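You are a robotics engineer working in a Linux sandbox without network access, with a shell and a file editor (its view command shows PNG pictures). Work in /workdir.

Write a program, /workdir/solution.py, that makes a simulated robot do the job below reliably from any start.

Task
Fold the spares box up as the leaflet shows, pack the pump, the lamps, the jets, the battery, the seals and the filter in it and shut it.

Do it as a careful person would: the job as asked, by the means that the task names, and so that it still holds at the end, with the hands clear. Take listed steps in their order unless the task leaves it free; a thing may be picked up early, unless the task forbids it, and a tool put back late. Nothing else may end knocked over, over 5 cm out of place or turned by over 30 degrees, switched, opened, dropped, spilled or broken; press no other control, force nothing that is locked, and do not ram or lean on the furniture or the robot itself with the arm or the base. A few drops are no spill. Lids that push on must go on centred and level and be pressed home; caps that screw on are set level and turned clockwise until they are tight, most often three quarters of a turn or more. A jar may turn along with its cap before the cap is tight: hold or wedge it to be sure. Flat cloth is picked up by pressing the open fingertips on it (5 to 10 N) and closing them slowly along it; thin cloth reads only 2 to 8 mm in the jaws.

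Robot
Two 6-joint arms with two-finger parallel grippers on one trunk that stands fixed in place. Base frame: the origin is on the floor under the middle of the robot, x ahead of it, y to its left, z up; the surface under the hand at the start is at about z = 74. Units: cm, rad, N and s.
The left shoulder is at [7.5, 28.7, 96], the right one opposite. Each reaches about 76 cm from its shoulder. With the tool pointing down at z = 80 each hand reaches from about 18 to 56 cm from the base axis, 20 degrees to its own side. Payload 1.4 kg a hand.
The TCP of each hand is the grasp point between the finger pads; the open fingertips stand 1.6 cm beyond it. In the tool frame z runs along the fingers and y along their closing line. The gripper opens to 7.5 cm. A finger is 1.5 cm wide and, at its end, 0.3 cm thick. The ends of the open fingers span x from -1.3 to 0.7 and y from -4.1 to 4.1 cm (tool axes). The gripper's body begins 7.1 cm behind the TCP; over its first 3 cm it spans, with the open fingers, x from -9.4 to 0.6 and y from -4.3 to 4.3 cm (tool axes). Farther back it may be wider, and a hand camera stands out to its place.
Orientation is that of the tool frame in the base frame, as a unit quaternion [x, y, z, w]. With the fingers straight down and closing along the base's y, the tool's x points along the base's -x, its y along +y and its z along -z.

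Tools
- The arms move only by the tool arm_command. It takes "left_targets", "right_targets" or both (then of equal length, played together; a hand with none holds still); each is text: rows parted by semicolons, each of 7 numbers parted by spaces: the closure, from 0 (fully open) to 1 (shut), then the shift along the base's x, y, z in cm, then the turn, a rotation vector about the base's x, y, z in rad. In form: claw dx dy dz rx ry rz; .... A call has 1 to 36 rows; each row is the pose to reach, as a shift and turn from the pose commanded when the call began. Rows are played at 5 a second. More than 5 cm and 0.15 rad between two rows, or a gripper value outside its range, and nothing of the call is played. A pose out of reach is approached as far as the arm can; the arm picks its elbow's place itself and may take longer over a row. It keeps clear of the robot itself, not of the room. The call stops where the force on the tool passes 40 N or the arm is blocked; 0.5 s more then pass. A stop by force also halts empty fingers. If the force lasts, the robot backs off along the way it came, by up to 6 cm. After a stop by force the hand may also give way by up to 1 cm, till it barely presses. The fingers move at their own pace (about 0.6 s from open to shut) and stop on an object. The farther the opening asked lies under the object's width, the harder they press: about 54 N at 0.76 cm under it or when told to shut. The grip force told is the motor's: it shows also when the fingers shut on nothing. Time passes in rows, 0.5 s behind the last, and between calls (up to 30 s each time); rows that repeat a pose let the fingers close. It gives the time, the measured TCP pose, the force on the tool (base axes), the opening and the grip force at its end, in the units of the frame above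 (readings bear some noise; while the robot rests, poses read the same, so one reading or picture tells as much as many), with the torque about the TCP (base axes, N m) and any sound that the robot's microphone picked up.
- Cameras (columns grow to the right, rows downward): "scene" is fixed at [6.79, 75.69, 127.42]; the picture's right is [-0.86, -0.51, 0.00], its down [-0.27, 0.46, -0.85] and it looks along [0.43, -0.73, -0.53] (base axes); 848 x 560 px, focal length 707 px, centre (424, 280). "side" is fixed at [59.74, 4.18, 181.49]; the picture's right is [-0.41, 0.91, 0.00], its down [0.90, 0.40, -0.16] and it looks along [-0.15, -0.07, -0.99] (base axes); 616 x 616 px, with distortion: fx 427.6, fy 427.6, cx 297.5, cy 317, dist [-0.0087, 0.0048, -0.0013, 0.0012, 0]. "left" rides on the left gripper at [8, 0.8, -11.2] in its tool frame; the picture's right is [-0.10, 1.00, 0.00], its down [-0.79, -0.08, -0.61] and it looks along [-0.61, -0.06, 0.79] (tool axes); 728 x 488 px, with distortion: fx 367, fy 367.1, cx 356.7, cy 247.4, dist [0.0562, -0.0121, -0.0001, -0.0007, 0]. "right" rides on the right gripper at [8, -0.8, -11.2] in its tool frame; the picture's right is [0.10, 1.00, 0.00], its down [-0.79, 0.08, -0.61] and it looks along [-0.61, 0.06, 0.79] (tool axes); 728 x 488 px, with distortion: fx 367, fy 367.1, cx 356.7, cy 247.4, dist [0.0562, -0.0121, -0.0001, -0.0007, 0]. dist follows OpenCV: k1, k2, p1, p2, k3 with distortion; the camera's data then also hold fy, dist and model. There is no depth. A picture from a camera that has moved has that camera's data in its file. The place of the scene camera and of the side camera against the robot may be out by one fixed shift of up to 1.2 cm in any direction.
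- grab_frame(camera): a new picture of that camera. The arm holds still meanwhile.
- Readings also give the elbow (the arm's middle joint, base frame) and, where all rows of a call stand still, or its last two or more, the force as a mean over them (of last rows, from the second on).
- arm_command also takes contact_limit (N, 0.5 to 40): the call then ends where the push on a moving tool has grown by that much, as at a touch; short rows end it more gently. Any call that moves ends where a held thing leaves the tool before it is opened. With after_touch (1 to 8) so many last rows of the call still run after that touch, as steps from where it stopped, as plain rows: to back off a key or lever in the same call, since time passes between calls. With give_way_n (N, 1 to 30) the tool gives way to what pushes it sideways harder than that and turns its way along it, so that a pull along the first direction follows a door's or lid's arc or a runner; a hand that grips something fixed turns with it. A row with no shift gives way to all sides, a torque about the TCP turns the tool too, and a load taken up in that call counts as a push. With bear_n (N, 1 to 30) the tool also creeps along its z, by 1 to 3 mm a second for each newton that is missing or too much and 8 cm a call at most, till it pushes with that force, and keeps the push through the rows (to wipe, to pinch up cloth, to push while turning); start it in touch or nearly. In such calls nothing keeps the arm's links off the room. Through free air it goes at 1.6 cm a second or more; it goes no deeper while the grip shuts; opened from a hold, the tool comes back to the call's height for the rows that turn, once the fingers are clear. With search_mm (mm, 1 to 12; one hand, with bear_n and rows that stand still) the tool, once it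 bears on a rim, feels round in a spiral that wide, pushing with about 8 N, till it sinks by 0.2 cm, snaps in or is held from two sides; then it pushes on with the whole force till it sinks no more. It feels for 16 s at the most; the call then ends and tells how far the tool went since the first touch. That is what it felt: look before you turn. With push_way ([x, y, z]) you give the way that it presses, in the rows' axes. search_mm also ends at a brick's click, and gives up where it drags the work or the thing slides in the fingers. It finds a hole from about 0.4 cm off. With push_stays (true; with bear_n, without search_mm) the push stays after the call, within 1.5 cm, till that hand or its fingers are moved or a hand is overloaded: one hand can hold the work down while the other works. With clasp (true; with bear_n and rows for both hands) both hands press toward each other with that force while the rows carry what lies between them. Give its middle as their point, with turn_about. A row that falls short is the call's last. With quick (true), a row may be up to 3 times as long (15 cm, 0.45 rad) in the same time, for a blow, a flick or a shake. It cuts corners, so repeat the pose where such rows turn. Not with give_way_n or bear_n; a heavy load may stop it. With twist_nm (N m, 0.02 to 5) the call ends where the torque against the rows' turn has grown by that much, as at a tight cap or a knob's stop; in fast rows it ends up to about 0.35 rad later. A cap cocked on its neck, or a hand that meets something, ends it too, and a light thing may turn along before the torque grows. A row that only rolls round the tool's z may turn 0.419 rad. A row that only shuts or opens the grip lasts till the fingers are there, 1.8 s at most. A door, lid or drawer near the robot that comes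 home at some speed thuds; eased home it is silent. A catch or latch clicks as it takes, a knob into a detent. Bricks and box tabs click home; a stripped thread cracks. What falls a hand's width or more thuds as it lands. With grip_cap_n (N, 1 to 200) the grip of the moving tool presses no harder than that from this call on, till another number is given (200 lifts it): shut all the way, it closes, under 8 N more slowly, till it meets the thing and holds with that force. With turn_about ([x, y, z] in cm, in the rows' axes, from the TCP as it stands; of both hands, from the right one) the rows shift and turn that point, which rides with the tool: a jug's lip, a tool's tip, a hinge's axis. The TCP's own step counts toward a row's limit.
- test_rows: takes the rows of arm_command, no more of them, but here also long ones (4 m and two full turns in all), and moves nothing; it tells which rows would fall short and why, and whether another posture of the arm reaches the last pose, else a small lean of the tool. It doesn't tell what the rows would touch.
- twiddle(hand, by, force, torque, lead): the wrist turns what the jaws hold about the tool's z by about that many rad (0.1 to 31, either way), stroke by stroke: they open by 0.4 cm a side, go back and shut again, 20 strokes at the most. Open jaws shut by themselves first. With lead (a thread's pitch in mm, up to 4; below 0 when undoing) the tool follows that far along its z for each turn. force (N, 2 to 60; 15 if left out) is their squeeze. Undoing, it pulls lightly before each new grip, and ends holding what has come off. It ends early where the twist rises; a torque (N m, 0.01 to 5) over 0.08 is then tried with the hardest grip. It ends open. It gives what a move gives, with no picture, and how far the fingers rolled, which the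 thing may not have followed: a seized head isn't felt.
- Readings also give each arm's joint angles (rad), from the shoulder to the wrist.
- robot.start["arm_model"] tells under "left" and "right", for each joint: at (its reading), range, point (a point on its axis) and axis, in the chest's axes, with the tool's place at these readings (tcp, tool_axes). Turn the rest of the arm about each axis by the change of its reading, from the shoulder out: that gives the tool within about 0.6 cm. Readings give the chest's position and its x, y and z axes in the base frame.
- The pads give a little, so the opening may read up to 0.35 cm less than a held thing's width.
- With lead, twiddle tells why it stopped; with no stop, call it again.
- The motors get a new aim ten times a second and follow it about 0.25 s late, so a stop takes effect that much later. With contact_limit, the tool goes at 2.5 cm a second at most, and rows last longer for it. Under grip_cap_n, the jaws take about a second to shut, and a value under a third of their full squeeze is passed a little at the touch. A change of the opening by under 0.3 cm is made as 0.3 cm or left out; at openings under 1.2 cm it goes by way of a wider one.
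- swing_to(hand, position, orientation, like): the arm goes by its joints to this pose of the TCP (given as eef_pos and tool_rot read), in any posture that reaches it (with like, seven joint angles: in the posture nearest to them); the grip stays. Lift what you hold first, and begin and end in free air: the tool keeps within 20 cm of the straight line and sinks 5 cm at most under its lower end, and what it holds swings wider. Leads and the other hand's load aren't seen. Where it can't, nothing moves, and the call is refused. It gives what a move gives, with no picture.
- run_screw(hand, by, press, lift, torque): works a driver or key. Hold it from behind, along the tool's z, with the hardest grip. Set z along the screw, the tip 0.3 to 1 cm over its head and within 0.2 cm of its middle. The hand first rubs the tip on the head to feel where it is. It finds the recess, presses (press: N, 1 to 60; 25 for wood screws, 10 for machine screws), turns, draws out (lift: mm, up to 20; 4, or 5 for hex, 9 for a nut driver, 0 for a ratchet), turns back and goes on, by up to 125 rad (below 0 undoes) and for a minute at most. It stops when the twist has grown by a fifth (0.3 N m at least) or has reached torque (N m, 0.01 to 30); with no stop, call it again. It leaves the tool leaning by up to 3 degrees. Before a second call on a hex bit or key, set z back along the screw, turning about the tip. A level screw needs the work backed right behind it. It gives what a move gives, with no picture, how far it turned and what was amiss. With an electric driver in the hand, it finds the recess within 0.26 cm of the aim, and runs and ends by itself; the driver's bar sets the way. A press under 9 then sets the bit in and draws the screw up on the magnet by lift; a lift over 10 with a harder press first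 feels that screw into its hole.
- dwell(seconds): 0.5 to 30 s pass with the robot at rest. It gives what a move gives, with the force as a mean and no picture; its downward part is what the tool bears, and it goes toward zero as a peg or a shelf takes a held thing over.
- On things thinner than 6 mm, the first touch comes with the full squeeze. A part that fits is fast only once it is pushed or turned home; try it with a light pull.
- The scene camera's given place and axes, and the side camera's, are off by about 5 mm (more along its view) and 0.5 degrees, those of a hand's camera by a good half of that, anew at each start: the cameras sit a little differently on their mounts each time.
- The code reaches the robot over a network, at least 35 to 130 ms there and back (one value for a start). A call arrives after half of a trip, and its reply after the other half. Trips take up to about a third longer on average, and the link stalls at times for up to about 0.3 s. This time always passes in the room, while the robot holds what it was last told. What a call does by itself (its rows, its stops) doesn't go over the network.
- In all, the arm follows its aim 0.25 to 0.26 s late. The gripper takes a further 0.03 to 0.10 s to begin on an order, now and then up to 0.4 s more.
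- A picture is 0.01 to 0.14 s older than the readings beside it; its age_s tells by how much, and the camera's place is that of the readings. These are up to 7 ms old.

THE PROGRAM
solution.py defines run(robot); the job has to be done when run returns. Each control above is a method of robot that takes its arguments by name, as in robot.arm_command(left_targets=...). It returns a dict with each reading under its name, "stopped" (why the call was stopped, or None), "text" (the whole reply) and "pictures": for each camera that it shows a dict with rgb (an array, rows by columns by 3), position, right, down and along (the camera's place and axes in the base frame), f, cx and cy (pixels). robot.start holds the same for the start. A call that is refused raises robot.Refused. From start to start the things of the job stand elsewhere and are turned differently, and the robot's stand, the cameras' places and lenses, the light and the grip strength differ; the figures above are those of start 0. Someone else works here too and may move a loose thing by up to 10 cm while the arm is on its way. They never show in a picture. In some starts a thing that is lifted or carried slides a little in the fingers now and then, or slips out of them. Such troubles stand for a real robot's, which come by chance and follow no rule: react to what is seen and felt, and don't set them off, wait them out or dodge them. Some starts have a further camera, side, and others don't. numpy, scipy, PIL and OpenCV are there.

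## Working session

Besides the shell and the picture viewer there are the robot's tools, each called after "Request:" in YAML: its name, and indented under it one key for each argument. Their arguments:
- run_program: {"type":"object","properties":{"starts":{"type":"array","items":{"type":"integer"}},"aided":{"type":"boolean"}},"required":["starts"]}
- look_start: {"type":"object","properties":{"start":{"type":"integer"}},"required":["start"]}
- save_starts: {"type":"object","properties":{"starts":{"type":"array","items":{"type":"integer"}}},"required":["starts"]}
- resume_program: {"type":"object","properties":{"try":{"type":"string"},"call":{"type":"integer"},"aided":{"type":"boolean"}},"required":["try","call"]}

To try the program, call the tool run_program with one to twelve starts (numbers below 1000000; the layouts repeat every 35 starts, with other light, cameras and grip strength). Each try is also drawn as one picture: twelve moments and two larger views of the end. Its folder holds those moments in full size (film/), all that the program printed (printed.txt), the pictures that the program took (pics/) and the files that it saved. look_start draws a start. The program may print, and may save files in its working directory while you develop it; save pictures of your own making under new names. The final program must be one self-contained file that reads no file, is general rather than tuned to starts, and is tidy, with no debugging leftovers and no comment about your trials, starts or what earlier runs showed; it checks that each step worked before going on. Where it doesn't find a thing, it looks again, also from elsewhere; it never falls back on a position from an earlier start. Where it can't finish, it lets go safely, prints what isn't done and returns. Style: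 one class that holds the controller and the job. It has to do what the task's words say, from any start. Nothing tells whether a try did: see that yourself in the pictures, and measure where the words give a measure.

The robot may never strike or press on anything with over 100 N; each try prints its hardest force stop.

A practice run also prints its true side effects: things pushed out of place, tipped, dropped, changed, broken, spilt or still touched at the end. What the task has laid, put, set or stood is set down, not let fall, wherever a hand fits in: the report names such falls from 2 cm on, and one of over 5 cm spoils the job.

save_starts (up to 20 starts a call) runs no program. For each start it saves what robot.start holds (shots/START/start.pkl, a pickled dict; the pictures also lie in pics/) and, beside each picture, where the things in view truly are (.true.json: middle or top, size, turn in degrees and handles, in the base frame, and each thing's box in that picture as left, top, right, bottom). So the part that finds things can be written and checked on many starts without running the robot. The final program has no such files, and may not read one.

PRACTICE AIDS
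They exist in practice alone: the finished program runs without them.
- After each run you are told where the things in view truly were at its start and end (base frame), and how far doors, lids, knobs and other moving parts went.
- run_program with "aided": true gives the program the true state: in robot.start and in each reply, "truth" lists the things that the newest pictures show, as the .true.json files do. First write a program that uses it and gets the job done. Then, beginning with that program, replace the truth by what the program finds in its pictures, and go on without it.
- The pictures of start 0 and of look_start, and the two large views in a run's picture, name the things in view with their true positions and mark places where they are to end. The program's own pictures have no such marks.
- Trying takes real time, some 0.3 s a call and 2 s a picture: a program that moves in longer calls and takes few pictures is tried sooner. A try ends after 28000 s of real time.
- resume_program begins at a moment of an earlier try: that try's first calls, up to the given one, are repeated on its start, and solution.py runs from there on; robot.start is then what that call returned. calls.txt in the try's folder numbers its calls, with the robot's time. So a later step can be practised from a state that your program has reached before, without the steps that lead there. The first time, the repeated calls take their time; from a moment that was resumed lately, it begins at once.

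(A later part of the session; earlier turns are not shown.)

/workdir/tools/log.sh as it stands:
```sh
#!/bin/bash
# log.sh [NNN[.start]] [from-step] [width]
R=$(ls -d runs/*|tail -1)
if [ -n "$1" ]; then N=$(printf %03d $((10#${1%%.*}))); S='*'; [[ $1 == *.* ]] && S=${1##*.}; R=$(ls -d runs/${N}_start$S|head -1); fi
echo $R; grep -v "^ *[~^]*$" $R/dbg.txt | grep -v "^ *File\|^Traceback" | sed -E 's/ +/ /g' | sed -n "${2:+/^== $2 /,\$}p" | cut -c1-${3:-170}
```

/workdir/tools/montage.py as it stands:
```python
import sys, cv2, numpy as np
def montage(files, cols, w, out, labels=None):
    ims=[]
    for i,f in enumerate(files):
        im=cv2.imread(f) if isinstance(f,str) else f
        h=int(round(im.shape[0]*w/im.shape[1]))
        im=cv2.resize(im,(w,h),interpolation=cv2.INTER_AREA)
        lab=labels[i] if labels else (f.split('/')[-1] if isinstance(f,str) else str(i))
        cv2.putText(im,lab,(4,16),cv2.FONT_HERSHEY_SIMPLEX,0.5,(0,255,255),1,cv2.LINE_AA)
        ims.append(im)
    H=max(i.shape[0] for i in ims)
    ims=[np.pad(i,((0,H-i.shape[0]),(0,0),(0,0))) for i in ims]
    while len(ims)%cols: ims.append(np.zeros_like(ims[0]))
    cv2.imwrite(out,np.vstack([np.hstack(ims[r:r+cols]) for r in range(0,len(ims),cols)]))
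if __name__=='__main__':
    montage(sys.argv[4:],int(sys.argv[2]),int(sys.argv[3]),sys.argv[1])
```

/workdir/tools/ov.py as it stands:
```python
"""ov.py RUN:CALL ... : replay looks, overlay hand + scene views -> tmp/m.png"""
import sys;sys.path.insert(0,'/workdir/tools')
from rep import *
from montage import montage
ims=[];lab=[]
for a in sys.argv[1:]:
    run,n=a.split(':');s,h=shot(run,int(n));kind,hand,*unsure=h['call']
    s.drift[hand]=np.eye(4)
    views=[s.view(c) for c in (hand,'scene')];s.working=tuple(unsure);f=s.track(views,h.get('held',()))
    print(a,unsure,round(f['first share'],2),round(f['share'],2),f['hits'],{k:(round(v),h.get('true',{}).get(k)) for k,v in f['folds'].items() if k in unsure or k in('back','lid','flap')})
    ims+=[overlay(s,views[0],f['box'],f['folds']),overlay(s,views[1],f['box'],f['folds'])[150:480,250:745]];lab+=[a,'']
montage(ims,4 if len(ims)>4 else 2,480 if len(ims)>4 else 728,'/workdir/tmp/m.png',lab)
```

```bash
cd /workdir && tools/log.sh 129.84 4 200 | head -120
```

```text
runs/129_start84
== 4 the left side call 142 t 224
 142 t=224 pry right S- near side
 144 look r (39.0,2.9,-6) sh 0.91,0.89/349 dr 0.0,0.1,-0.2 err 0.2,-0.2,-0.6 F+=95(88) S-=2(1) 
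 155 look r (39.2,2.9,-5) sh 0.95,0.90/341 dr 0.1,0.1,-0.2 err 0.3,-0.2,-0.3 S-=18(19) 
 157 t=250 pry right S- near side
 168 look r (39.2,2.9,-5) sh 0.94,0.90/341 dr 0.1,0.1,-0.2 err 0.3,-0.2,-0.3 S-=35(34) 
 170 t=271 pry right S- near side
 180 look r (39.6,3.0,-5) sh 0.87,0.86/276 dr 0.1,0.2,-0.2 err 0.2,-0.2,-0.7 S-=65(65) 
 182 t=291 bend right S-
 182 t=291 carry
 183 look r (39.7,3.0,-5) sh 0.95,0.86/261 dr -0.1,0.0,0.1 err 0.3,-0.2,-0.7 S-=62(65) 
 190 look r (39.0,-0.1,-5) sh 0.92,0.85/253 dr -0.1,0.0,0.1 err 0.3,-0.3,0.3 S-=63(65) 
 193 look r (39.0,0.1,-5) sh 0.93,0.88/324 dr 0.1,-0.1,-0.1 err 0.3,-0.1,0.2 S-=64(65) 
 201 look r (38.3,0.1,-5) sh 0.98,0.90/339 dr 0.2,-0.0,-0.1 err 0.3,-0.2,0.3 S-=85(85) 
== 5 the left front ear call 203 t 327
 205 look l (38.2,0.1,-5) sh 0.83,0.88/220 dr 0.0,0.2,0.0 err 0.2,-0.2,0.2 F-=84 
 213 look r (38.3,0.1,-5) sh 0.86,0.84/247 dr -0.0,-0.0,-0.1 err 0.3,-0.2,-0.8 F-=93(-7) 
 218 look r (38.3,0.1,-5) sh 0.92,0.86/232 dr -0.1,0.1,-0.1 err 0.3,-0.2,-0.8 F-=93(-7) 
== 6 the front wall with its top and the inner wall call 220 t 349
 220 t=349 tilt
 220 t=349 carry
 222 look r (38.3,0.1,-5) sh 0.85,0.82/282 dr 0.1,0.1,-0.1 err 0.3,-0.2,-0.8 front=-0(0) top=1(0) inner=1(-0) F-=90(-7) 
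 228 look r (39.9,0.2,-4) sh 0.86,0.82/278 dr 0.1,0.2,-0.1 err 0.3,-0.2,-0.1 front=-0(0) top=1(0) inner=1(-0) F-=89(-7) 
 236 look r (40.4,-0.0,-4) sh 0.78,0.80/263 dr 0.1,-0.0,-0.1 err 0.2,-0.2,-0.4 front=-0(-0) top=1(1) inner=1(1) F-=90(-7) 
 238 t=379 tilt
 244 look r (41.0,-0.1,-5) sh 0.83,0.81/268 dr -0.0,0.2,-0.2 err 0.2,-0.2,0.1 front=-0(-0) top=1(1) inner=1(1) F-=90(-7) 
 246 t=395 tilt
 252 look r (42.0,-0.1,-5) sh 0.87,0.83/277 dr 0.1,0.1,-0.2 err 0.3,-0.3,-0.4 front=0(-0) top=1(1) inner=1(1) F-=91(-7) 
 254 t=411 tilt
 260 look r (42.6,-0.3,-6) sh 0.88,0.83/292 dr 0.2,-0.0,-0.2 err 0.3,-0.4,-0.6 front=0(-0) top=1(1) inner=1(1) F-=91(-7) 
 262 t=428 tilt
 262 t=428 carry
 267 look r (40.2,0.0,-5) sh 0.80,0.81/262 dr 0.4,-0.0,-0.4 err 0.2,-0.2,-0.7 front=-0(0) top=1(1) inner=1(1) F-=89(-7) 
 275 look r (40.6,0.0,-5) sh 0.84,0.82/269 dr 0.1,0.1,-0.2 err 0.2,-0.2,-0.3 front=0(-0) top=1(1) inner=1(1) F-=90(-7) 
 277 t=452 tilt
 283 look r (41.4,0.2,-6) sh 0.85,0.82/270 dr 0.1,0.1,-0.2 err 0.2,-0.2,-0.6 front=0(-0) top=1(1) inner=1(1) F-=90(-7) 
 285 t=468 tilt
 291 look r (42.1,0.0,-6) sh 0.86,0.82/290 dr 0.2,-0.0,-0.2 err 0.3,-0.4,0.0 front=0(-0) top=1(1) inner=1(1) F-=91(-7) 
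 ! withdraw: the inner wall's tabs don't catch
 295 look r (42.1,0.1,-6) sh 0.86,0.83/331 dr 0.0,0.0,0.2 err 0.3,-0.3,-0.0 front=1(-0) top=-0(1) inner=0(1) F-=92(-7) 
 297 t=492 tilt
 297 t=492 carry
 298 look r (42.1,0.0,-6) sh 0.85,0.81/299 dr 0.2,-0.0,-0.2 err 0.3,-0.4,0.0 front=0(-0) top=1(1) inner=1(1) F-=91(-7) 
 305 look r (40.3,0.3,-5) sh 0.82,0.82/264 dr 0.2,0.1,-0.2 err 0.2,-0.2,-0.7 front=1(0) top=1(1) inner=1(1) F-=91(-7) 
 313 look r (40.8,0.2,-5) sh 0.83,0.80/266 dr 0.1,0.1,-0.1 err 0.2,-0.2,-0.6 front=0(-0) top=1(1) inner=1(1) F-=91(-7) 
 315 t=519 tilt
 321 look r (41.5,0.1,-5) sh 0.83,0.81/264 dr 0.1,0.1,-0.2 err 0.2,-0.3,0.0 front=0(-0) top=1(1) inner=1(1) F-=91(-7) 
 323 t=535 tilt
 329 look r (42.4,-0.1,-5) sh 0.86,0.83/274 dr 0.1,-0.0,-0.2 err 0.3,-0.3,-0.1 front=0(-0) top=1(1) inner=1(1) F-=91(-7) 
 331 t=551 tilt
 331 t=551 carry
 336 look r (40.3,0.1,-5) sh 0.84,0.81/263 dr 0.1,0.0,-0.1 err 0.2,-0.2,-0.6 front=0(0) top=1(1) inner=1(1) F-=89(-7) 
 344 look r (41.0,0.0,-5) sh 0.84,0.81/258 dr 0.1,0.1,-0.2 err 0.2,-0.3,0.1 front=0(-0) top=1(1) inner=1(1) F-=90(-7) 
 346 t=575 tilt
 352 look r (41.7,-0.2,-5) sh 0.86,0.82/271 dr 0.1,0.2,-0.2 err 0.2,-0.3,-0.2 front=-0(-0) top=1(1) inner=1(1) F-=91(-7) 
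 354 t=592 tilt
 360 look r (42.6,0.0,-6) sh 0.87,0.82/287 dr 0.2,-0.0,-0.2 err 0.3,-0.3,-0.6 front=0(-0) top=1(1) inner=1(1) F-=91(-7) 
 362 t=608 tilt
 362 t=608 carry
 367 look r (40.2,0.1,-5) sh 0.82,0.80/257 dr 0.1,0.1,-0.2 err 0.3,-0.3,0.1 front=0(0) top=1(1) inner=1(1) F-=91(-7) 
 375 look r (40.8,0.3,-5) sh 0.84,0.82/271 dr 0.1,0.1,-0.2 err 0.2,-0.3,-0.1 front=0(-0) top=1(1) inner=1(1) F-=92(-7) 
 s.exp()
 s.attempt(step)
 step()
 raise Unfinished("the inner wall's tabs don't catch")
<run_path>.Unfinished: the inner wall's tabs don't catch
```

```bash
cd /workdir && wc -l src/*.py && cat src/e_fold.py
```

```text
   299 src/a_head.py
   319 src/b_arm.py
   399 src/c_see.py
   145 src/d_things.py
   634 src/e_fold.py
   186 src/f_pack.py
    54 src/g_job.py
   159 src/z_dev.py
  2195 total

    # ---------------------------------------------------------------- placing and holding the box

    def hinge(self, name, along, **folds):
        """A crease's frame: x leads out over the flat panel, y along the crease, z off the parent."""
        parent, point, axis, _ = PANELS[name]
        axis, up = np.array([*axis, 0.0]), np.array([0, 0, 1.0])
        origin = np.array([*point, CARD / 2]) + along * abs(axis)
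        return panel_frames(self.box, {**self.folds, **folds})[parent] @ pose(origin, np.c_[np.cross(up, axis), -axis, up])

    def edge(self, name, hinge, along):
        """Where a flap's free edge is in a crease's frame."""
        _, point, axis, outline = PANELS[name]
        outward = np.array([-axis[1], axis[0]])
        length = ((np.array(outline) - point) @ outward).max()
        place = (*(point + length * outward + along * np.abs(axis)), CARD / 2)
        return apply(inverse(hinge) @ panel_frames(self.box, self.folds)[name], place)

    def station(self, work):
        """Where the box is to stand for a piece of work: within reach, and with the place of work on the table."""
        inset, nearest, farthest, turn = STATIONS[work]
        return pose((np.clip(self.table[0] + inset, nearest, farthest), 0, TABLE), rot("z", turn))

    def shift_box(self, goal):
        """Take the box to goal by what it offers so far: its front wall, a side, or the ends of the blank."""
        if self.folds["front"] > 80 and "front" not in self.working:
            self.carry(["front"], 0, goal)
        elif max(self.folds["side", 1], self.folds["side", -1]) > 65:
            self.carry([("side", side) for side in (-1, 1) if self.folds["side", side] > 65], -2, goal)
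        else:
            self.slide(goal)

    def bring(self, work):
        for _ in range(8):
            goal = self.station(work)
            if (abs(gap(self.box, goal)[[0, 1, 5]]) < (1.8, 3.0, 0.11)).all():
                return
            self.shift_box(goal)
        raise Unfinished("the box doesn't get to where it can be worked on")

    def end_grips(self, hand, boxes):
        """Poses, for each pose of the blank, in which shut fingertips stand on the table at one of its ends."""
        def grip(box, place, lean):
            return box @ pose((*place, 0), rot("y", -lean) @ DOWN, TIP + (np.clip(lean / 10, -0.7, 0.6), 0, 0.1))

        def fits(box, place, lean):
            return all(self.reaches(hand, shifted(grip(box, place, lean), box[:3, 1] * np.sign(place[1]) * out)) for out in (0, 2))

        places = [(x, 33.5) for x in (0, -3.5, 3.5, -7, 7)] + [(11.8, 27.95), (-11.8, 27.95)]
        for place in places if hand == "left" else [(x, -19.45) for x in (0, -1.5, 1.5, -3, 3, -8.4, 8.4)]:
            leans = [next((lean for lean in (10, 20, 0, 30, -12, 39, -22, 46, -32) if fits(box, place, lean)), None)
                     for box in (boxes[0], boxes[-1])]
            if None not in leans and min(apply(box, (*place, 0))[0] for box in boxes) > self.table[0] + 2:
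                return [grip(box, place, lean) for box, lean in zip(boxes, np.linspace(*leans, len(boxes)))]
        raise Unfinished(f"the {hand} hand can't reach the end of the blank")

    def slide(self, goal):
        """Clasp the flat blank by its two ends and slide it to goal."""
        for _ in range(4):
            first = self.box
            for hand, way in (("left", 1), ("right", -1)):
                self.travel(hand, self.above(hand, shifted(self.end_grips(hand, [self.box])[0], way * 1.5 * self.box[:3, 1]), 5), 0.97)
            self.look("right")
            if np.linalg.norm(gap(self.box, first) * (1, 1, 1, 0, 0, 30)) < 2:
                break
        count = 8 + int(np.linalg.norm(gap(goal, self.box) * (1, 1, 1, 0, 0, 30)))
        boxes = [blend(self.box, goal, share) for share in np.linspace(0, 1, count)]
        ends, down, along, away = {hand: self.end_grips(hand, boxes) for hand in HANDS}, {}, {}, {}
        for hand, way in (("left", 1), ("right", -1)):
            grips = ends[hand]
            outside = shifted(grips[0], way * 1.5 * self.box[:3, 1])
            drag = apply(grips[-1], TIP) - apply(grips[0], TIP)
            drag *= min(2.0, 4.5 / (np.linalg.norm(drag) + 1e-6))
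            down[hand] = [self.above(hand, outside, 1.5), shifted(outside, (0, 0, -0.2))]
            along[hand] = [(shifted(grip, (0, 0, -0.2)), (0, 0, -5) + 6 * unit(apply(other, TIP) - apply(grip, TIP)) + drag * (k > 0))
                           for k, (grip, other) in enumerate(zip(grips, ends[OTHER[hand]]))]
        self.move_both(down, step=1.5)
        self.move_both({hand: path[:1] for hand, path in along.items()}, step=1.0)
        self.move_both({hand: path[1:] for hand, path in along.items()})
        for _ in range(3):
            short = {hand: goal[:3, :3].T @ (apply(along[hand][-1][0], TIP) - apply(self.real(hand), TIP)) for hand in HANDS}
            short = {hand: goal[:3, :3] @ (short[hand][0], (short["left"][1] + short["right"][1]) / 2, 0) for hand in HANDS}
            if max(map(np.linalg.norm, short.values())) > 0.7:
                self.move_both({hand: [(along[hand][-1][0], self.push[hand][:3] + np.clip(1.5 * short[hand], -3, 3))] for hand in HANDS}, step=1)
        for hand, way in (("left", 1), ("right", -1)):
            clear = shifted(self.real(hand), way * 0.8 * goal[:3, 1] + (0, 0, 0.5))
            away[hand] = [clear, self.above(hand, clear, 8)]
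        self.move_both(away, step=2)
        self.box = goal
        self.park("left")
        self.travel("right", self.overlook("right", 12), 0)
        self.look("right")

    def gripping(self, hinge, grip, angle, reach):
        """The pose of a hand that pinches a flap from its free edge, the fingertips so far from the crease."""
        return hinge @ pose((0, 0, 0), rot("y", 90 - angle)) @ pose((0, 0, reach), grip, TIP)

    def wall_grip(self, names, along, moves):
        """A pose from which the right hand can pinch one of these standing walls and follow the box's moves."""
        for lean in LEANS:
            for name in names:
                for flip in (1, -1):
                    hinge = self.hinge(name, along) @ pose((-0.35 * (name == "front"), 0, 0))
                    grip = self.gripping(hinge, across(flip, lean), 90, 2.3)
                    if all(self.reaches("right", move @ grip) for move in moves):
                        return grip
        raise Unfinished("the right hand can't reach a wall")

    def pinch(self, hand, grip):
        """Come down astride a wall and shut the fingers on it; tells whether they hold it."""
        self.travel(hand, self.above(hand, grip, 4.5), 0.25, grip)
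        self.move(hand, 1, grip_cap_n=200)
        return 0.08 < self.width(hand) < 1.4

    def release(self, hand, grip):
        self.move(hand, grip, 0.35, grip, grip, grip, self.above(hand, grip, 7))

    def carry(self, names, along, goal):
        """Slide the box to goal by one of its walls."""
        def plan():
            return self.wall_grip(names, along, [blend(self.box, goal, share) @ inverse(self.box) for share in (0, 0.5, 1)]),

        grip, = self.prepare("right", None, plan)
        if self.pinch("right", grip):
            grip, self.box = goal @ inverse(self.box) @ grip, goal
            self.move("right", grip, step=2)
            self.settle("right", grip, 0.5, (1, 1, 0))
        self.release("right", self.aim("right"))
        self.look("right")

    def prepare(self, hand, work, plan, hold=None):
        """Have the box at its station, held if need be, and a hand over the first pose of a plan made on a fresh look."""
        for attempt in range(6):
            if work:
                self.bring(work)
            if hold:
                hold()
            else:
                self.park(OTHER[hand])
            result = plan()
            over = self.above(hand, result[0], 7)
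            if self.watcher == hand and np.linalg.norm(gap(self.aim(hand), over) * np.repeat((1, 10 * (attempt < 2)), 3)) < 6.5:
                return result
            self.travel(hand, over, min(self.closure[hand], 0.3))
            self.look(hand)
        raise Unfinished("the box doesn't stay in its place")

    def pin(self, hand, spot, force):
        """Pin the box to the table with shut fingers; spot is their pose and force their push, in the box frame."""
        for _ in range(4):
            miss = abs(apply(inverse(self.box) @ self.real(hand), TIP) - apply(spot, TIP))
            if (miss < (2, 1.2, 0.8)).all() and self.push[hand].any():
                return
            if (miss > (2, 0.5, 0.6)).any():
                self.park(OTHER[hand])
                self.travel(hand, self.above(hand, self.box @ spot, 4), 0.97)
                self.look(hand)
                self.travel(hand, self.above(hand, self.box @ spot, 1.2), 0.97)
                self.settle(hand, self.above(hand, self.box @ spot, 1.2))
            self.move(hand, self.box @ shifted(spot, (0, 0, -0.3)), (self.box @ spot, self.box[:3, :3] @ force), step=1.2)
        raise Unfinished("the box can't be held")

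    def hold_flat(self, x, y, force):
        """Hold the blank down with the left hand at a place that lies on the table."""
        place = (max(x, self.table[0] + 4 - self.box[0, 3]), y, CARD)
        turn = self.bearing("left", apply(self.box, place)) - heading(self.box)
        self.pin("left", pose(place, rot("z", turn) @ rot("y", -25) @ DOWN, TIP + (0.6, 0, 0.1)), (0, 0, -force))

    def hold_wall(self, force=14):
        """Hold the box down by its front wall with the right hand, which leans out of the way."""
        self.pin("right", pose((0, -7.7, 5.62), rot("x", 45) @ DOWN, TIP + (0, -0.3, 0.1)), (0, 2, -force))

    def grip_wall(self):
        """Pinch the front wall with the right hand and press it down, so that the box can neither slide nor tip."""
        for _ in range(3):
            if self.closure["right"] == 1 and self.width("right") > 0.5 and self.push["right"].any():
                return
            grip, = self.prepare("right", None, lambda: (self.wall_grip(["front"], 0, [np.eye(4)]),))
            if self.pinch("right", grip):
                self.move("right", (self.real("right"), (0, 0, -12)), step=1.5)
        raise Unfinished("the box can't be held")

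    # ---------------------------------------------------------------- the sides, the wings and the ears

    def straddle(self, hinge, grip, roll, width, press=0.0, lift=0.0):
        """The pose and push of a hand whose inner fingertip stands on a flap's parent, right by the crease."""
        inward = np.array([0, -np.sign(grip[0, 1]) * width / 2, 0])
        target = hinge @ pose((-0.3, 0, CARD / 2), rot("y", -roll) @ grip, TIP + inward)
        arm, down = target[:3, :3] @ inward, -hinge[:3, 2]
        return target, np.r_[(press - lift) * down, np.cross(arm, (press + lift) * down)]

    def farthest(self, hand, stance, first, last, lean_cost):
        """The grip across a crease with which a hand's stance gets farthest from first toward last, and how far."""
        def fits(grip, angle, rise=0):
            return self.reaches(hand, shifted(stance(grip, angle), (0, 0, rise)))

        best = (-np.inf, None, None)
        for lean in LEANS:
            for grip in (across(1, lean), across(-1, lean)):
                if last - lean_cost * lean > best[0] and fits(grip, first) and fits(grip, first, 3):
                    angles = np.arange(last, max(first, best[0] + lean_cost * lean), -2)
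                    angle = next((angle for angle in angles if fits(grip, angle) and fits(grip, (first + angle) / 2)), None)
                    best = best if angle is None else (angle - lean_cost * lean, grip, angle)
        if best[1] is None:
            raise Unfinished(f"the {hand} hand can't reach the crease")
        return stance(best[1], first), *best[1:]

    def land(self, hand, stance, width, height):
        """Set the fingertips down on the work from a little above it."""
        self.travel(hand, shifted(stance[0], (0, 0, height)), 1 - width / OPENING)
        self.settle(hand, shifted(stance[0], (0, 0, height)), axes=(1, 1, 0))
        aimed = shifted(stance[0], (apply(self.aim(hand), TIP) - apply(stance[0], TIP)) * (1, 1, 0))
        self.move(hand, shifted(aimed, (0, 0, -0.5)), (aimed, stance[1] / 2), step=1.2)
        felt = np.clip((apply(aimed, TIP) - apply(self.real(hand), TIP))[2], -0.8, 0.3)
        self.drift[hand] = shifted(self.drift[hand], (0, 0, felt))
        self.move(hand, (aimed, stance[1]), step=1.2)

    def pry(self, hand, name, along, work, attempt):
        """Raise a low flap: squeeze it between its crease and its free edge, and roll the hand."""
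        def plan():
            hinge = self.hinge(name, along)
            edge = self.edge(name, hinge, along)
            return *self.farthest(hand, lambda grip, roll: self.straddle(hinge, grip, roll, edge[0])[0], -3.3, 46, 0.6), hinge, edge

        _, grip, roll, hinge, edge = self.prepare(hand, work, plan)
        # A flat flap is lifted by friction alone, so each new attempt squeezes and stands a little differently.
        squeeze, foot = ((14, 0), (17, -0.1), (15, 0.2), (19, -0.3))[attempt % 4]
        if self.folds[name] > 8:
            squeeze, foot = 14 if self.folds[name] < 25 else 30, 0
        # At the table's brink the outer fingertip may not dip, or it catches on the table instead of the flap.
        brink = -1 < apply(hinge, edge)[0] - self.table[0] < 2.2
        dip, lift = (-1.5, 0) if brink and attempt % 3 != 1 else (-3.3, -6)
        at, wide = partial(self.straddle, hinge @ pose((foot, 0, 0)), grip), min(edge[0] + 2.2, np.hypot(*edge[::2]) + 1.2) - foot
        self.land(hand, at(dip, wide, 18, lift), wide, 2 + edge[2])
        self.move(hand, 1, at(dip, edge[0] - foot, 18, lift), step=1, grip_cap_n=squeeze)
        self.rest(0.6)
        span = self.width(hand)
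        path = [at(0, span, 22), at(5, span, 25, 3), at(roll, span, 23, 3)]
        if span < edge[0] - 1.2:
            # The squeeze has folded the flap up between the fingers, or they have slipped off it.
            self.move(hand, at(0, 0.3, 12), step=1, grip_cap_n=30)
            self.rest(0.6)
            span, roll = self.width(hand), min(roll, 16 if name == "flap" else 34)
            path = [at(roll, span, 8)]
        if span > 0.08 and not self.move(hand, *path, step=1):
            self.rest(2.5)
        self.move(hand, 1 - wide / OPENING, at(roll / 2, wide, 6), at(0, wide)[0], self.above(hand, at(0, wide)[0], 7))
        self.folds[name] += 18
        self.look(hand)

    def bend(self, hand, name, along):
        """Pinch a standing side or wing and swing it far over, so that it springs back upright."""
        def plan():
            hinge = self.hinge(name, along)
            return *self.farthest(hand, lambda grip, angle: self.gripping(hinge, grip, angle, reach), 90, last, 0.05), hinge
< truncated lines 265-388 >
...         hinge = self.hinge("front", FRONT_GRIP)
            edge = self.edge("inner", hinge, FRONT_GRIP)
            touch = pose(apply(hinge, (edge[0] - 0.3, 0, max(0.5, edge[2] - 2.0))), touch[:3, :3], TIP)
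            outside = shifted(touch, -2 * self.box[:3, 1])
        high, bent = max(front, 72), max(bend, 24)
        path = [touch] + [self.rolling(front + share * (high - front), bend + share * (bent - bend), 0.1, 2.5) for share in np.linspace(0, 1, 7)[1:]]
        for share in np.linspace(0, 1, 5)[1:]:
            path += [1 - 6.5 * share / OPENING, self.rolling(high + (87 - high) * share, bent + 6 * share, 6.5 * share, 3)]
        return outside, 0.98, path + [self.rolling(86, max(angle, bent + 6), 6.5, 4) for angle in (40, 48, 56)]

    def roll_front(self):
        """Lift the front wall, and roll its top and the inner wall down over the ears."""
        outside, closure, path = self.prepare("right", "front", self.front_entry, lambda: self.hold_flat(-3, 5, 18))
        self.travel("right", self.above("right", outside, 3), closure, outside)
        self.move("right", *path, step=0.8, grip_cap_n=200)
        stages = ((5.3, -3.7, 4.8, 15, 9), (5.0, -3.8, 3.8, 8, 11), (4.5, -4.1, 2.8, 3, 11), (4.0, -4.5, 1.8, 0, 9), (3.9, -4.6, 1.0, 0, 5))
        for stage in (*stages, stages[-1][:4]):
            self.move("right", *self.astride(*stage), step=1.5)
        self.folds.update(front=88, top=85, inner=85)

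    def lock_front(self):
        """Squeeze the inner wall against the front wall while the left hand presses its tabs down; tells whether they click."""
        def squeezing(width):
            return list(self.astride(width, max(width, 0.9) - 8.3, 1.0, 0))

        def pressing(y, z):
            return self.box @ pose((-8.5, y, z), rot("y", -27) @ rot("z", -90) @ DOWN, TIP + (0, 0.25, 0.1))

        clicks = self.clicks
        for width in (3, 2.2, 1.6, 0.85):
            self.move("right", *squeezing(width), step=1.5, grip_cap_n=200)
        self.move("left", self.aim("left"), self.above("left", self.aim("left"), 8), pressing(3, 8.5), pressing(-7.65, 7.5))
        self.settle("left", pressing(-7.65, 7.0))
        self.move("left", pressing(-7.65, 5.5), step=1.2)
        for width in (0.85, 0.5, 1.25, 0.8, 1.25, 0.3, 1.25, 0.8):
            self.move_both({"left": [(pressing(-7.65, 5.6), (0, 0, -15))], "right": squeezing(width)}, step=1.2)
            self.rest(1)
            if self.clicks >= clicks + 2:
                break
        there = squeezing(0.9)[1][0]
        self.move_both({"left": [(pressing(-7.65, 5.5), (0, 0, -18))], "right": [0, *[there] * 8]})
        self.move("left", pressing(-7.65, 5.7), pressing(-7.65, 8), pressing(5, 9))
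        self.move("right", self.above("right", there, 10))
        return self.clicks >= clicks + 2

    def fold_front(self):
        self.working = ("front",)
        for attempt in range(7):
            if self.folds["front"] + self.folds["top"] / 2 < 10:
                self.tilt(36 + 4 * min(attempt, 2))
                continue
            self.roll_front()
            clicked = self.lock_front()
            self.look("right")
            if self.folds["front"] > 80 and (clicked or attempt > 2):
                self.working, self.locked = (), [name for name in CREASES if _lineage(name)[-1] != "back" and name[0] != "back ear"]
                self.folds.update(dict.fromkeys(self.locked, 90.0))
                return
        raise Unfinished("the inner wall's tabs don't catch")

    # ---------------------------------------------------------------- the lid

    def lift_lid(self):
        """Pinch the lid's flap, fold it, and lift the lid by it so far that the back wall stays off the table."""
        def lifting(grip, back, flap, force=0):
            hinge = self.hinge("flap", 0, back=back, lid=0)
            return self.gripping(hinge, grip, flap, 0.5), force * hinge[:3, 2]

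        def plan():
            grips = [across(flip, lean) for lean in LEANS[:4] for flip in (1, -1)]
            counts = [next((k for k, stage in enumerate(stages) if not self.reaches("left", lifting(grip, *stage)[0])), len(stages))
                      for grip in grips]
            if max(counts) < 6:
                raise Unfinished("the left hand can't lift the lid")
            grip = grips[np.argmax(counts)]
            return lifting(grip, self.folds["back"], 90)[0], grip, stages[1:max(counts)]

        stages = [(0, 106, 0), (0, 100, 0), (10, 92, 0.5), (20, 85, 1), (30, 77, 1.2), (40, 70, 1.3), (50, 65, 1.4), (60, 62, 1.5), (70, 62, 1.5)]
        _, grip, stages = self.prepare("left", "lid", plan, self.grip_wall)
        at = partial(self.straddle, self.hinge("flap", 0, back=0, lid=0) @ pose((0.3, 0, 0)), grip)
        edge = self.edge("flap", self.hinge("flap", 0), 0)
        wide = edge[0] + 1.1
        self.land("left", at(0, wide, 14, -4), wide, 2 + edge[2] + self.hinge("flap", 0)[2, 3] - TABLE)
        path = [entry for width in np.linspace(wide, 0.3, 7)[1:] for entry in (1 - width / OPENING, at(0, width, 14, -4))]
        self.move("left", *path, 1, at(0, 0.3, 8), step=1, grip_cap_n=30)
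        self.rest(0.6)
        if 0.08 < self.width("left") < 0.7:
            self.move("left", at(16, 0.3, 6), step=1.5)
            self.rest(SETTING)
            self.move("left", *[lifting(grip, *stage) for stage in stages], step=2.5)
            self.rest(3)
            self.move("left", *[lifting(grip, *stage) for stage in stages[-2:3:-1]], lifting(grip, 28, 62)[0], step=2.5)
            self.folds.update(back=23, lid=0, flap=59)
            self.working = ("back",)
        there = self.aim("left")
        self.move("left", 0.5, there, there, there @ pose((0, 0, -6)), step=2.5)
        self.look("left")

    def fold_flap(self):
        """Give the lid's flap a fold that leaves it springy: it holds the lid by pressing on the inner wall."""
        for attempt in range(8):
            # A wing that was knocked back would land on its side and keep the lid open.
            for wing in (("wing", 1), ("wing", -1)):
                if self.folds[wing] < 81 and self.folds["back"] < 10:
                    self.raise_flap(wing)
            self.working = ("flap",)
            if self.folds["flap"] < 28:
                self.pry("left", "flap", -2.5, "lid", attempt)
            else:
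                self.lift_lid()
                if "back" in self.working and self.folds["back"] + self.folds["lid"] > 13:
                    return
        raise Unfinished("the lid's flap doesn't stay up")

    def nudging(self, back, lid, reach, width, normal=0.0, along=0.0, centre=None, slack=0.0):
        """The closure, pose and push of the left hand on the lid's outside, its upper fingertip reach from the hinge."""
        frame, total = panel_frames(self.box, {**self.folds, "back": back, "lid": lid})["lid"], back + lid
        place = apply(frame, (0, 28.85, 0)) - (15.4 - reach) * self.box[:3, :3] @ rot("x", max(57, total))[:, 1]
        place -= 7.6 * np.radians(slack) * frame[:3, 2]
        corner = (0, -width / 2 - np.interp(total, (120, 135), (0.3, 0.15)), 0.1)
        target = pose(place, self.box[:3, :3] @ rot("x", -min(45, 180 - total + slack)) @ DOWN, TIP + corner)
        force = normal * frame[:3, 2] + along * frame[:3, 1]
        arm = (place if centre is None else apply(frame, (0, 13.46 + centre, 0))) - apply(target, TIP)
        return 1 - width / OPENING, (target, np.r_[force, np.cross(arm, force)])

    def push_back_up(self, hold):
        """Get the left hand behind the lid and push until the back wall stands.

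        A lid that is bent already is pushed next to its hinge: bent farther, it would set its wings down on the ears."""
        def plan():
            touch = self.nudging(self.folds["back"], self.folds["lid"], 2.2 if bent else 12.8, 0.2)[1][0]
            outside = shifted(touch, self.box[:3, :3] @ (0, 4.5, 0.5 if bent else -0.5))
            return shifted(outside, (0, 0, 3)), outside, touch

        bent = self.folds["lid"] > 30
        _, outside, touch = self.prepare("left", "lid", plan, hold)
        stages = [(32, 5, 12.8, 0.2, 1.5), (45, 8, 12.8, 2, 1.5), (60, 8, 12.8, 4, 1.6), (75, 8, 11.5, 6, 1.8, -1), (88, 8, 9, 7.3, 2, -1)]
        if bent:
            stages = [(65, 0, 2.0, 0.2, 2), (78, 0, 1.9, 0.2, 3), (90, 0, 1.9, 0.2, 4, -1), (90, 0, 5.5, 3.8, 4, -1, 1.7), (90, 0, 9, 7.3, 4, -1, 1.7)]
        stages = [(back, max(lid, self.folds["lid"]), *rest) for back, lid, *rest in stages if back > min(self.folds["back"] + 3, 80)]
        self.move("left", 0.97, self.above("left", outside, 5), outside, grip_cap_n=200)
        self.move("left", touch, step=1.5)
        self.move("left", *[entry for stage in stages for entry in self.nudging(*stage)], step=1.5 if bent else 2.5)

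    def raise_back(self):
        self.working = ("back",)
        for _ in range(3):
            self.push_back_up(self.grip_wall)
            lid = self.folds["lid"]
            self.move("left", *self.nudging(90, max(lid, 11), 9, 7.3, 2.5))
            self.rest(SETTING)
            closure, (last, _) = self.nudging(48, lid, 12.8, 0.2)
            away = shifted(last, self.box[:3, :3] @ (0, 3.5, -0.5))
            self.move("left", *self.nudging(75, lid, 11.5, 5), *self.nudging(60, lid, 12.8, 2), closure, last, away,
                      self.above("left", away, 9), step=2.5)
            self.folds["back"] = 50
            self.park("left")
            self.travel("right", self.overlook("right", 16), 0)
            self.look("right")
            if self.folds["back"] > 30:
                self.working = ()
                return
        raise Unfinished("the back wall doesn't stay up")

    def tucking(self, back, lid, flap, normal=0.0, off=0.0):
        """The pose and push of the right hand's shut fingers on the flap's outside, near its free edge."""
        frame = panel_frames(self.box, {**self.folds, "back": back, "lid": lid, "flap": flap})["flap"]
        corner = (0, np.interp(back + lid + flap, (215, 240), (-0.2, 0.4)), 0.1)
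        target = pose(apply(frame, (0, 32.26, -off)), self.box[:3, :3] @ rot("x", 42) @ DOWN, TIP + corner)
        return target, normal * frame[:3, 2] + 0.6 * np.sign(normal) * frame[:3, 1]

    def look_at_lid(self, **expected):
        """Measure these creases with the right hand's camera while the back wall is upright."""
        self.working = tuple(expected)
        self.folds.update(expected, back=90)
        self.look("right", held=("back",))

    def lower_lid(self):
        """Bring the lid down with the left hand until the flap hangs over the front wall, high enough to swing in.

        Tells by how many newtons the push had to be eased for that, or None if the lid didn't get there."""
        self.push_back_up(self.hold_wall)
        stages = [(lid, 9, 7.3, normal) for lid, normal in ((20, 2.5), (32, 2.7), (45, 3)) if lid > self.folds["lid"]]
        self.move("left", *[entry for stage in stages for entry in self.nudging(90, *stage)],
                  *self.nudging(90, max(52, self.folds["lid"] + 3), 9, 7.3, 10, -3, 2.2), step=1.3)
        self.move("right", self.aim("right"), shifted(self.aim("right"), self.box[:3, :3] @ (0, -5, 2)), step=2)
        self.move("left", *self.nudging(90, 64, 9, 7.3, 12, -3, 2), step=1)
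        for ease in (0, 2, 4, 6, 8.5, 11, 14):
            self.move("left", *self.nudging(90, 65, 9, 7.3, 3.5 - ease, 0, 1.5, 3), step=1)
            self.look_at_lid(lid=62)
            if self.folds["lid"] < 69:
                return ease if self.folds["lid"] > 52 else None
        return None

    def tuck_flap(self, ease):
        """Press the lid down with the left hand while the right guides the flap in behind the inner wall; tells whether it is in."""
        def aside(target, *shift):
            return shifted(target, self.box[:3, :3] @ shift)

        angles = [self.folds[name] for name in ("back", "lid", "flap")]
        near = self.tucking(*angles, off=2)[0]
        self.move("right", aside(near, 0, -3, 0), near, step=2)
        self.settle("right", near)
        self.move("right", self.tucking(*angles)[0], step=1)
        for lid, flap, normal in ((65, 76, 3 - ease), (66, 96, 3 - ease), (68, 118, 3.5 - ease), (73, 118, 5 - ease / 2),
                                  (77, 114, 7), (80, 108, 8)):
            push = 0.086 * (flap - 59)
            self.move_both({"left": self.nudging(90, lid, 9, 7.3, normal, 0.3 * push, 1.5, 3),
                            "right": [self.tucking(90, lid, flap, push)]}, step=1)
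        off = aside(self.aim("right"), 0, -1.2, 0.6)
        self.move_both({"left": self.nudging(90, 82, 9, 7.3, 10, 0, 4), "right": [off, aside(off, 0, -4, 2)]}, step=1)
        self.move("right", aside(off, 0, -8, -1), step=2)
        self.look_at_lid(lid=84, flap=90)
        return self.folds["flap"] > 79

    def press_lid(self):
        """Press the lid home near its front edge; tells whether it went down to the walls."""
        spot = self.box @ pose((0, -5, 5.1), rot("x", 42) @ DOWN, TIP + (0, -0.3, 0.1))
        self.folds.update(back=88, lid=90, flap=85)
        self.travel("right", shifted(spot, (0, 0, 4)), 0.97)
        self.move("right", spot, (spot, (0, 0, -8)), step=1.2)
        self.rest(SETTING)
        home = apply(self.real("right"), TIP)[2] < TABLE + 6.2
        self.move("right", spot, shifted(spot, self.box[:3, :3] @ (0, -5, 6)), step=2)
        return home

    def leave_lid(self):
        """Take the hands off the lid, and tell how far it stays turned over: 180 degrees is shut."""
        self.park("right")
        there = self.aim("left")
        if there[2, 3] < TABLE + 20:
            self.move("left", there, shifted(there, (0, 0, 4)), self.above("left", shifted(there, 5 * self.box[:3, 1]), 16), step=2)
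        self.rest(3)
        self.working = ("back",)
        self.look("left")
        return self.folds["back"] + self.folds["lid"]

    def shut_lid(self):
        """Only a flap that is in keeps the lid down; one that is outside is not pressed, since it would lose its fold."""
        for _ in range(4):
            if self.folds["flap"] < 40:
                raise Unfinished("the lid's flap has lost its fold")
            ease = self.lower_lid()
            if ease is not None and self.tuck_flap(ease):
                self.move("left", *self.nudging(90, 90, 9, 7.3, 8, 0, 8), step=1)
            elif self.leave_lid() < 160:
                self.working = ("back", "flap")
                self.look("left")
                continue
            home = self.press_lid()
            if self.leave_lid() > 170 and self.folds["back"] > 78:
                if not home:
                    print("The lid is down, but something under it keeps it from going quite home.")
                return
            self.folds["flap"] = 59
        raise Unfinished("the lid doesn't stay shut")
```

```bash
cd /workdir && sed -n 262,392p src/e_fold.py
```

```text
            self.move(hand, *[(target, np.r_[0, 0, -1, -torque * k * hinge[:3, 1]]) for k, target in enumerate(arc)])
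            self.rest(SETTING + 2)
            self.move(hand, *arc[-2::-1])
            self.folds[name] = 86
            self.folds.update({ear: -9 for ear in CREASES if PANELS[ear][0] == name})
        self.release(hand, upright)
        self.look(hand)

    def raise_flap(self, name):
        """Work a side or a wing until it stands upright by itself."""
        hand, along = ("right", -4) if name[0] == "side" else ("left", 22.5)
        work, wanted = ("far " if name[1] > 0 else "near ") + name[0], 85 if name[0] == "side" else 87
        self.working = (name,)
        for attempt in range(16):
            if self.folds[name] < 3 and attempt % 3 == 2:
                # A flap that won't start is tried with the arm in an easier posture.
                self.shift_box(shifted(self.station(work), (-0.7 * name[1], 0, 0)))
            if self.folds[name] < 52:
                self.pry(hand, name, along - 2.3 * (work == "far side"), work, attempt)
                continue
            self.bend(hand, name, along)
            if self.folds[name] >= wanted:
                return
            wanted -= 1.5
        raise Unfinished(f"a {name[0]} doesn't stay up")

    def ear_grip(self, name, flip, angle):
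        """The pose of a hand that pinches an ear from above."""
        end, side = (-1 if name[0] == "front ear" else 1), name[1]
        swing = pose((side * 10.15, end * 7.83, 0), rot("z", end * side * angle))
        return self.box @ swing @ pose((0, end * (4.5 if flip * end < 0 else 3.8), 3.2), rot("z", 90 * flip) @ DOWN, TIP)

    def ear_swing(self, hand, name):
        """The pose astride an ear, and the grip and the angles with which the wrist swings it farthest."""
        middle = apply(panel_frames(self.box, self.folds)[name], (name[1] * 14.2, PANELS[name][3][2][1], CARD / 2))
        swings = []
        for flip in (1, -1):
            for first in self.folds[name] + np.array([0, 12, 24, 36]):
                angles = np.linspace(first, 153, 13)
                grips = [self.ear_grip(name, flip, angle) for angle in angles]
                astride = shifted(grips[0], (middle - apply(grips[0], TIP)) * (1, 1, 0))
                count = next((k for k, grip in enumerate(grips) if not self.reaches(hand, grip)), 13)
                if count > 1 and self.reaches(hand, astride):
                    swings.append((angles[count - 1] - 0.1 * first, astride, flip, angles[:count]))
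        if not swings:
            raise Unfinished(f"the {hand} hand can't reach a {name[0]}")
        return max(swings, key=lambda swing: swing[0])[1:]

    def fold_ear(self, name):
        """Pinch an ear, swing it far into the box and let it spring back square."""
        hand, work, hold = "left", "back ear", self.hold_wall
        if name[0] == "front ear":
            hand, work, hold = "right", "far side", lambda: self.hold_flat(0, 18, 12)
        self.working = (name,)
        for _ in range(4):
            astride, flip, angles = self.prepare(hand, work, lambda: self.ear_swing(hand, name), hold)
            arc = [self.ear_grip(name, flip, angle) for angle in angles]
            self.travel(hand, self.above(hand, astride, 4), 0.3, astride)
            self.move(hand, 1, arc[0], 1, grip_cap_n=200)
            if 0.08 < self.width(hand) < 0.7:
                self.move(hand, *arc[1:])
                self.rest(SETTING)
                self.folds[name] = SET * (angles[-1] - 12)
                arc = [self.ear_grip(name, flip, angle) for angle in np.linspace(max(angles[0], self.folds[name]), angles[-1], 5)]
                self.move(hand, *arc[-2::-1], 0.5, arc[0], arc[0], self.above(hand, arc[0], 7))
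            else:
                self.release(hand, arc[0])
            self.look(hand)
            if self.folds[name] <= 76:
                # The camera may have had the ear edge-on.
                self.move(hand, self.above(hand, shifted(self.aim(hand), 6 * PANELS[name][2][0] * self.box[:3, 1]), 0))
                self.look(hand)
            if self.folds[name] > 76:
                return
        raise Unfinished(f"a {name[0]} doesn't stay in")

    # ---------------------------------------------------------------- the front wall

    def tilt(self, top):
        """Pitch the box by a side, so that the table bends the flat front wall up."""
        def plan():
            crease = self.hinge("front", 0)
            swings = [crease @ pose((0, 0, 0), rot("y", angle)) @ inverse(crease) for angle in np.linspace(0, top, 5)]
            return self.wall_grip([("side", -1), ("side", 1)], -4, swings), swings

        grip, swings = self.prepare("right", "front", plan)
        if self.pinch("right", grip):
            self.move("right", *[(swing @ grip, (0, 0, -2)) for swing in swings[1:]], step=2)
            self.rest(SETTING)
            self.move("right", *[swing @ grip for swing in swings[-2::-1]], step=2)
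            self.folds["front"] = SET * (top - 10)
        self.release("right", grip)
        self.look("right")

    def rolling(self, front, bend, width, force):
        """The pose and push of the right hand while its inner fingertip bears on the inner wall's outer face."""
        frame = panel_frames(self.box, {**self.folds, "front": front, "top": bend, "inner": bend})["inner"]
        turn = self.box[:3, :3] @ rot("x", np.interp(front + 2 * bend, (30, 90), (40, 22))) @ DOWN
        inward = np.array([0, width / 2 + 0.15, 0])
        push = force * spin(np.radians(np.interp(front + 2 * bend, (20, 70), (-35, 0))) * self.box[:3, 0]) @ frame[:3, 2]
        return pose(apply(frame, (FRONT_GRIP, -17.85, -0.15)), turn, TIP + inward), np.r_[push, np.cross(turn @ inward, push)]

    def astride(self, width, y, z, roll, force=0):
        """The closure, pose and push of the right hand across the front wall, its inner fingertip at y and z."""
        return 1 - width / OPENING, (self.box @ pose((FRONT_GRIP, y, z), rot("x", roll) @ DOWN, TIP + (0, width / 2, 0)), (0, 0, -force))

    def front_entry(self):
        """Where the right hand starts toward the front wall, its closure, and its way up with the wall."""
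        front, bend = self.folds["front"], (self.folds["top"] + self.folds["inner"]) / 2
        if bend > 38:
            # The strip is curled already: the outer finger lifts the wall itself.
            stages = [self.astride(6.5, -3.7 - 4.2 * np.cos(angle), 4.7 + max(0.5, 4.2 * np.sin(angle)), 45)[1]
                      for angle in np.radians(np.linspace(min(front, 80), 91, 6))]
            return shifted(stages[0][0], -2.5 * self.box[:3, 1]), 1 - 6.5 / OPENING, [*stages, *self.astride(5.3, -3.7, 6.7, 30)]
        touch = self.rolling(front, bend, 0.1, 0)[0]
        outside = shifted(touch, -2 * panel_frames(self.box, self.folds)["inner"][:3, 2])
        if front + 2 * bend < 90:
            hinge = self.hinge("front", FRONT_GRIP)
            edge = self.edge("inner", hinge, FRONT_GRIP)
            touch = pose(apply(hinge, (edge[0] - 0.3, 0, max(0.5, edge[2] - 2.0))), touch[:3, :3], TIP)
            outside = shifted(touch, -2 * self.box[:3, 1])
        high, bent = max(front, 72), max(bend, 24)
        path = [touch] + [self.rolling(front + share * (high - front), bend + share * (bent - bend), 0.1, 2.5) for share in np.linspace(0, 1, 7)[1:]]
        for share in np.linspace(0, 1, 5)[1:]:
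            path += [1 - 6.5 * share / OPENING, self.rolling(high + (87 - high) * share, bent + 6 * share, 6.5 * share, 3)]
        return outside, 0.98, path + [self.rolling(86, max(angle, bent + 6), 6.5, 4) for angle in (40, 48, 56)]

    def roll_front(self):
        """Lift the front wall, and roll its top and the inner wall down over the ears."""
        outside, closure, path = self.prepare("right", "front", self.front_entry, lambda: self.hold_flat(-3, 5, 18))
        self.travel("right", self.above("right", outside, 3), closure, outside)
```

```bash
cd /workdir && cat tmp/o2.py | head -40; python3 tools/ov.py 129.84:205 129.84:213
```

```text
import sys;sys.path.insert(0,'/workdir/tools')
from rep import *
from montage import montage
ims=[];lab=[]
for a in sys.argv[1:]:
    run,n=a.split(':');s,h=shot(run,int(n));kind,hand,*unsure=h['call']
    s.drift[hand]=np.eye(4)
    views=[s.view(c) for c in (hand,'scene')];s.working=tuple(unsure);p0=views[0]['pose'].copy();f=s.track(views,h.get('held',()))
    print(a,round(f['first share'],2),round(f['share'],2),f['hits'],gap(views[0]['pose'],p0)*(1,1,1,57,57,57))
    ims+=[overlay(s,views[0],f['box'],f['folds'])];lab+=[a]
montage(ims,2,900,'/workdir/tmp/m.png',lab)
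129.84:205 [('front ear', -1)] 0.83 0.88 220 {'back': (0, 0.0), 'lid': (0, -0.0), 'flap': (0, 0.1), ('front ear', -1): (84, None)}
129.84:213 [('front ear', -1)] 0.86 0.84 247 {'back': (1, -0.1), 'lid': (-1, 0.1), 'flap': (-1, 0.1), ('front ear', -1): (93, -6.9)}
```

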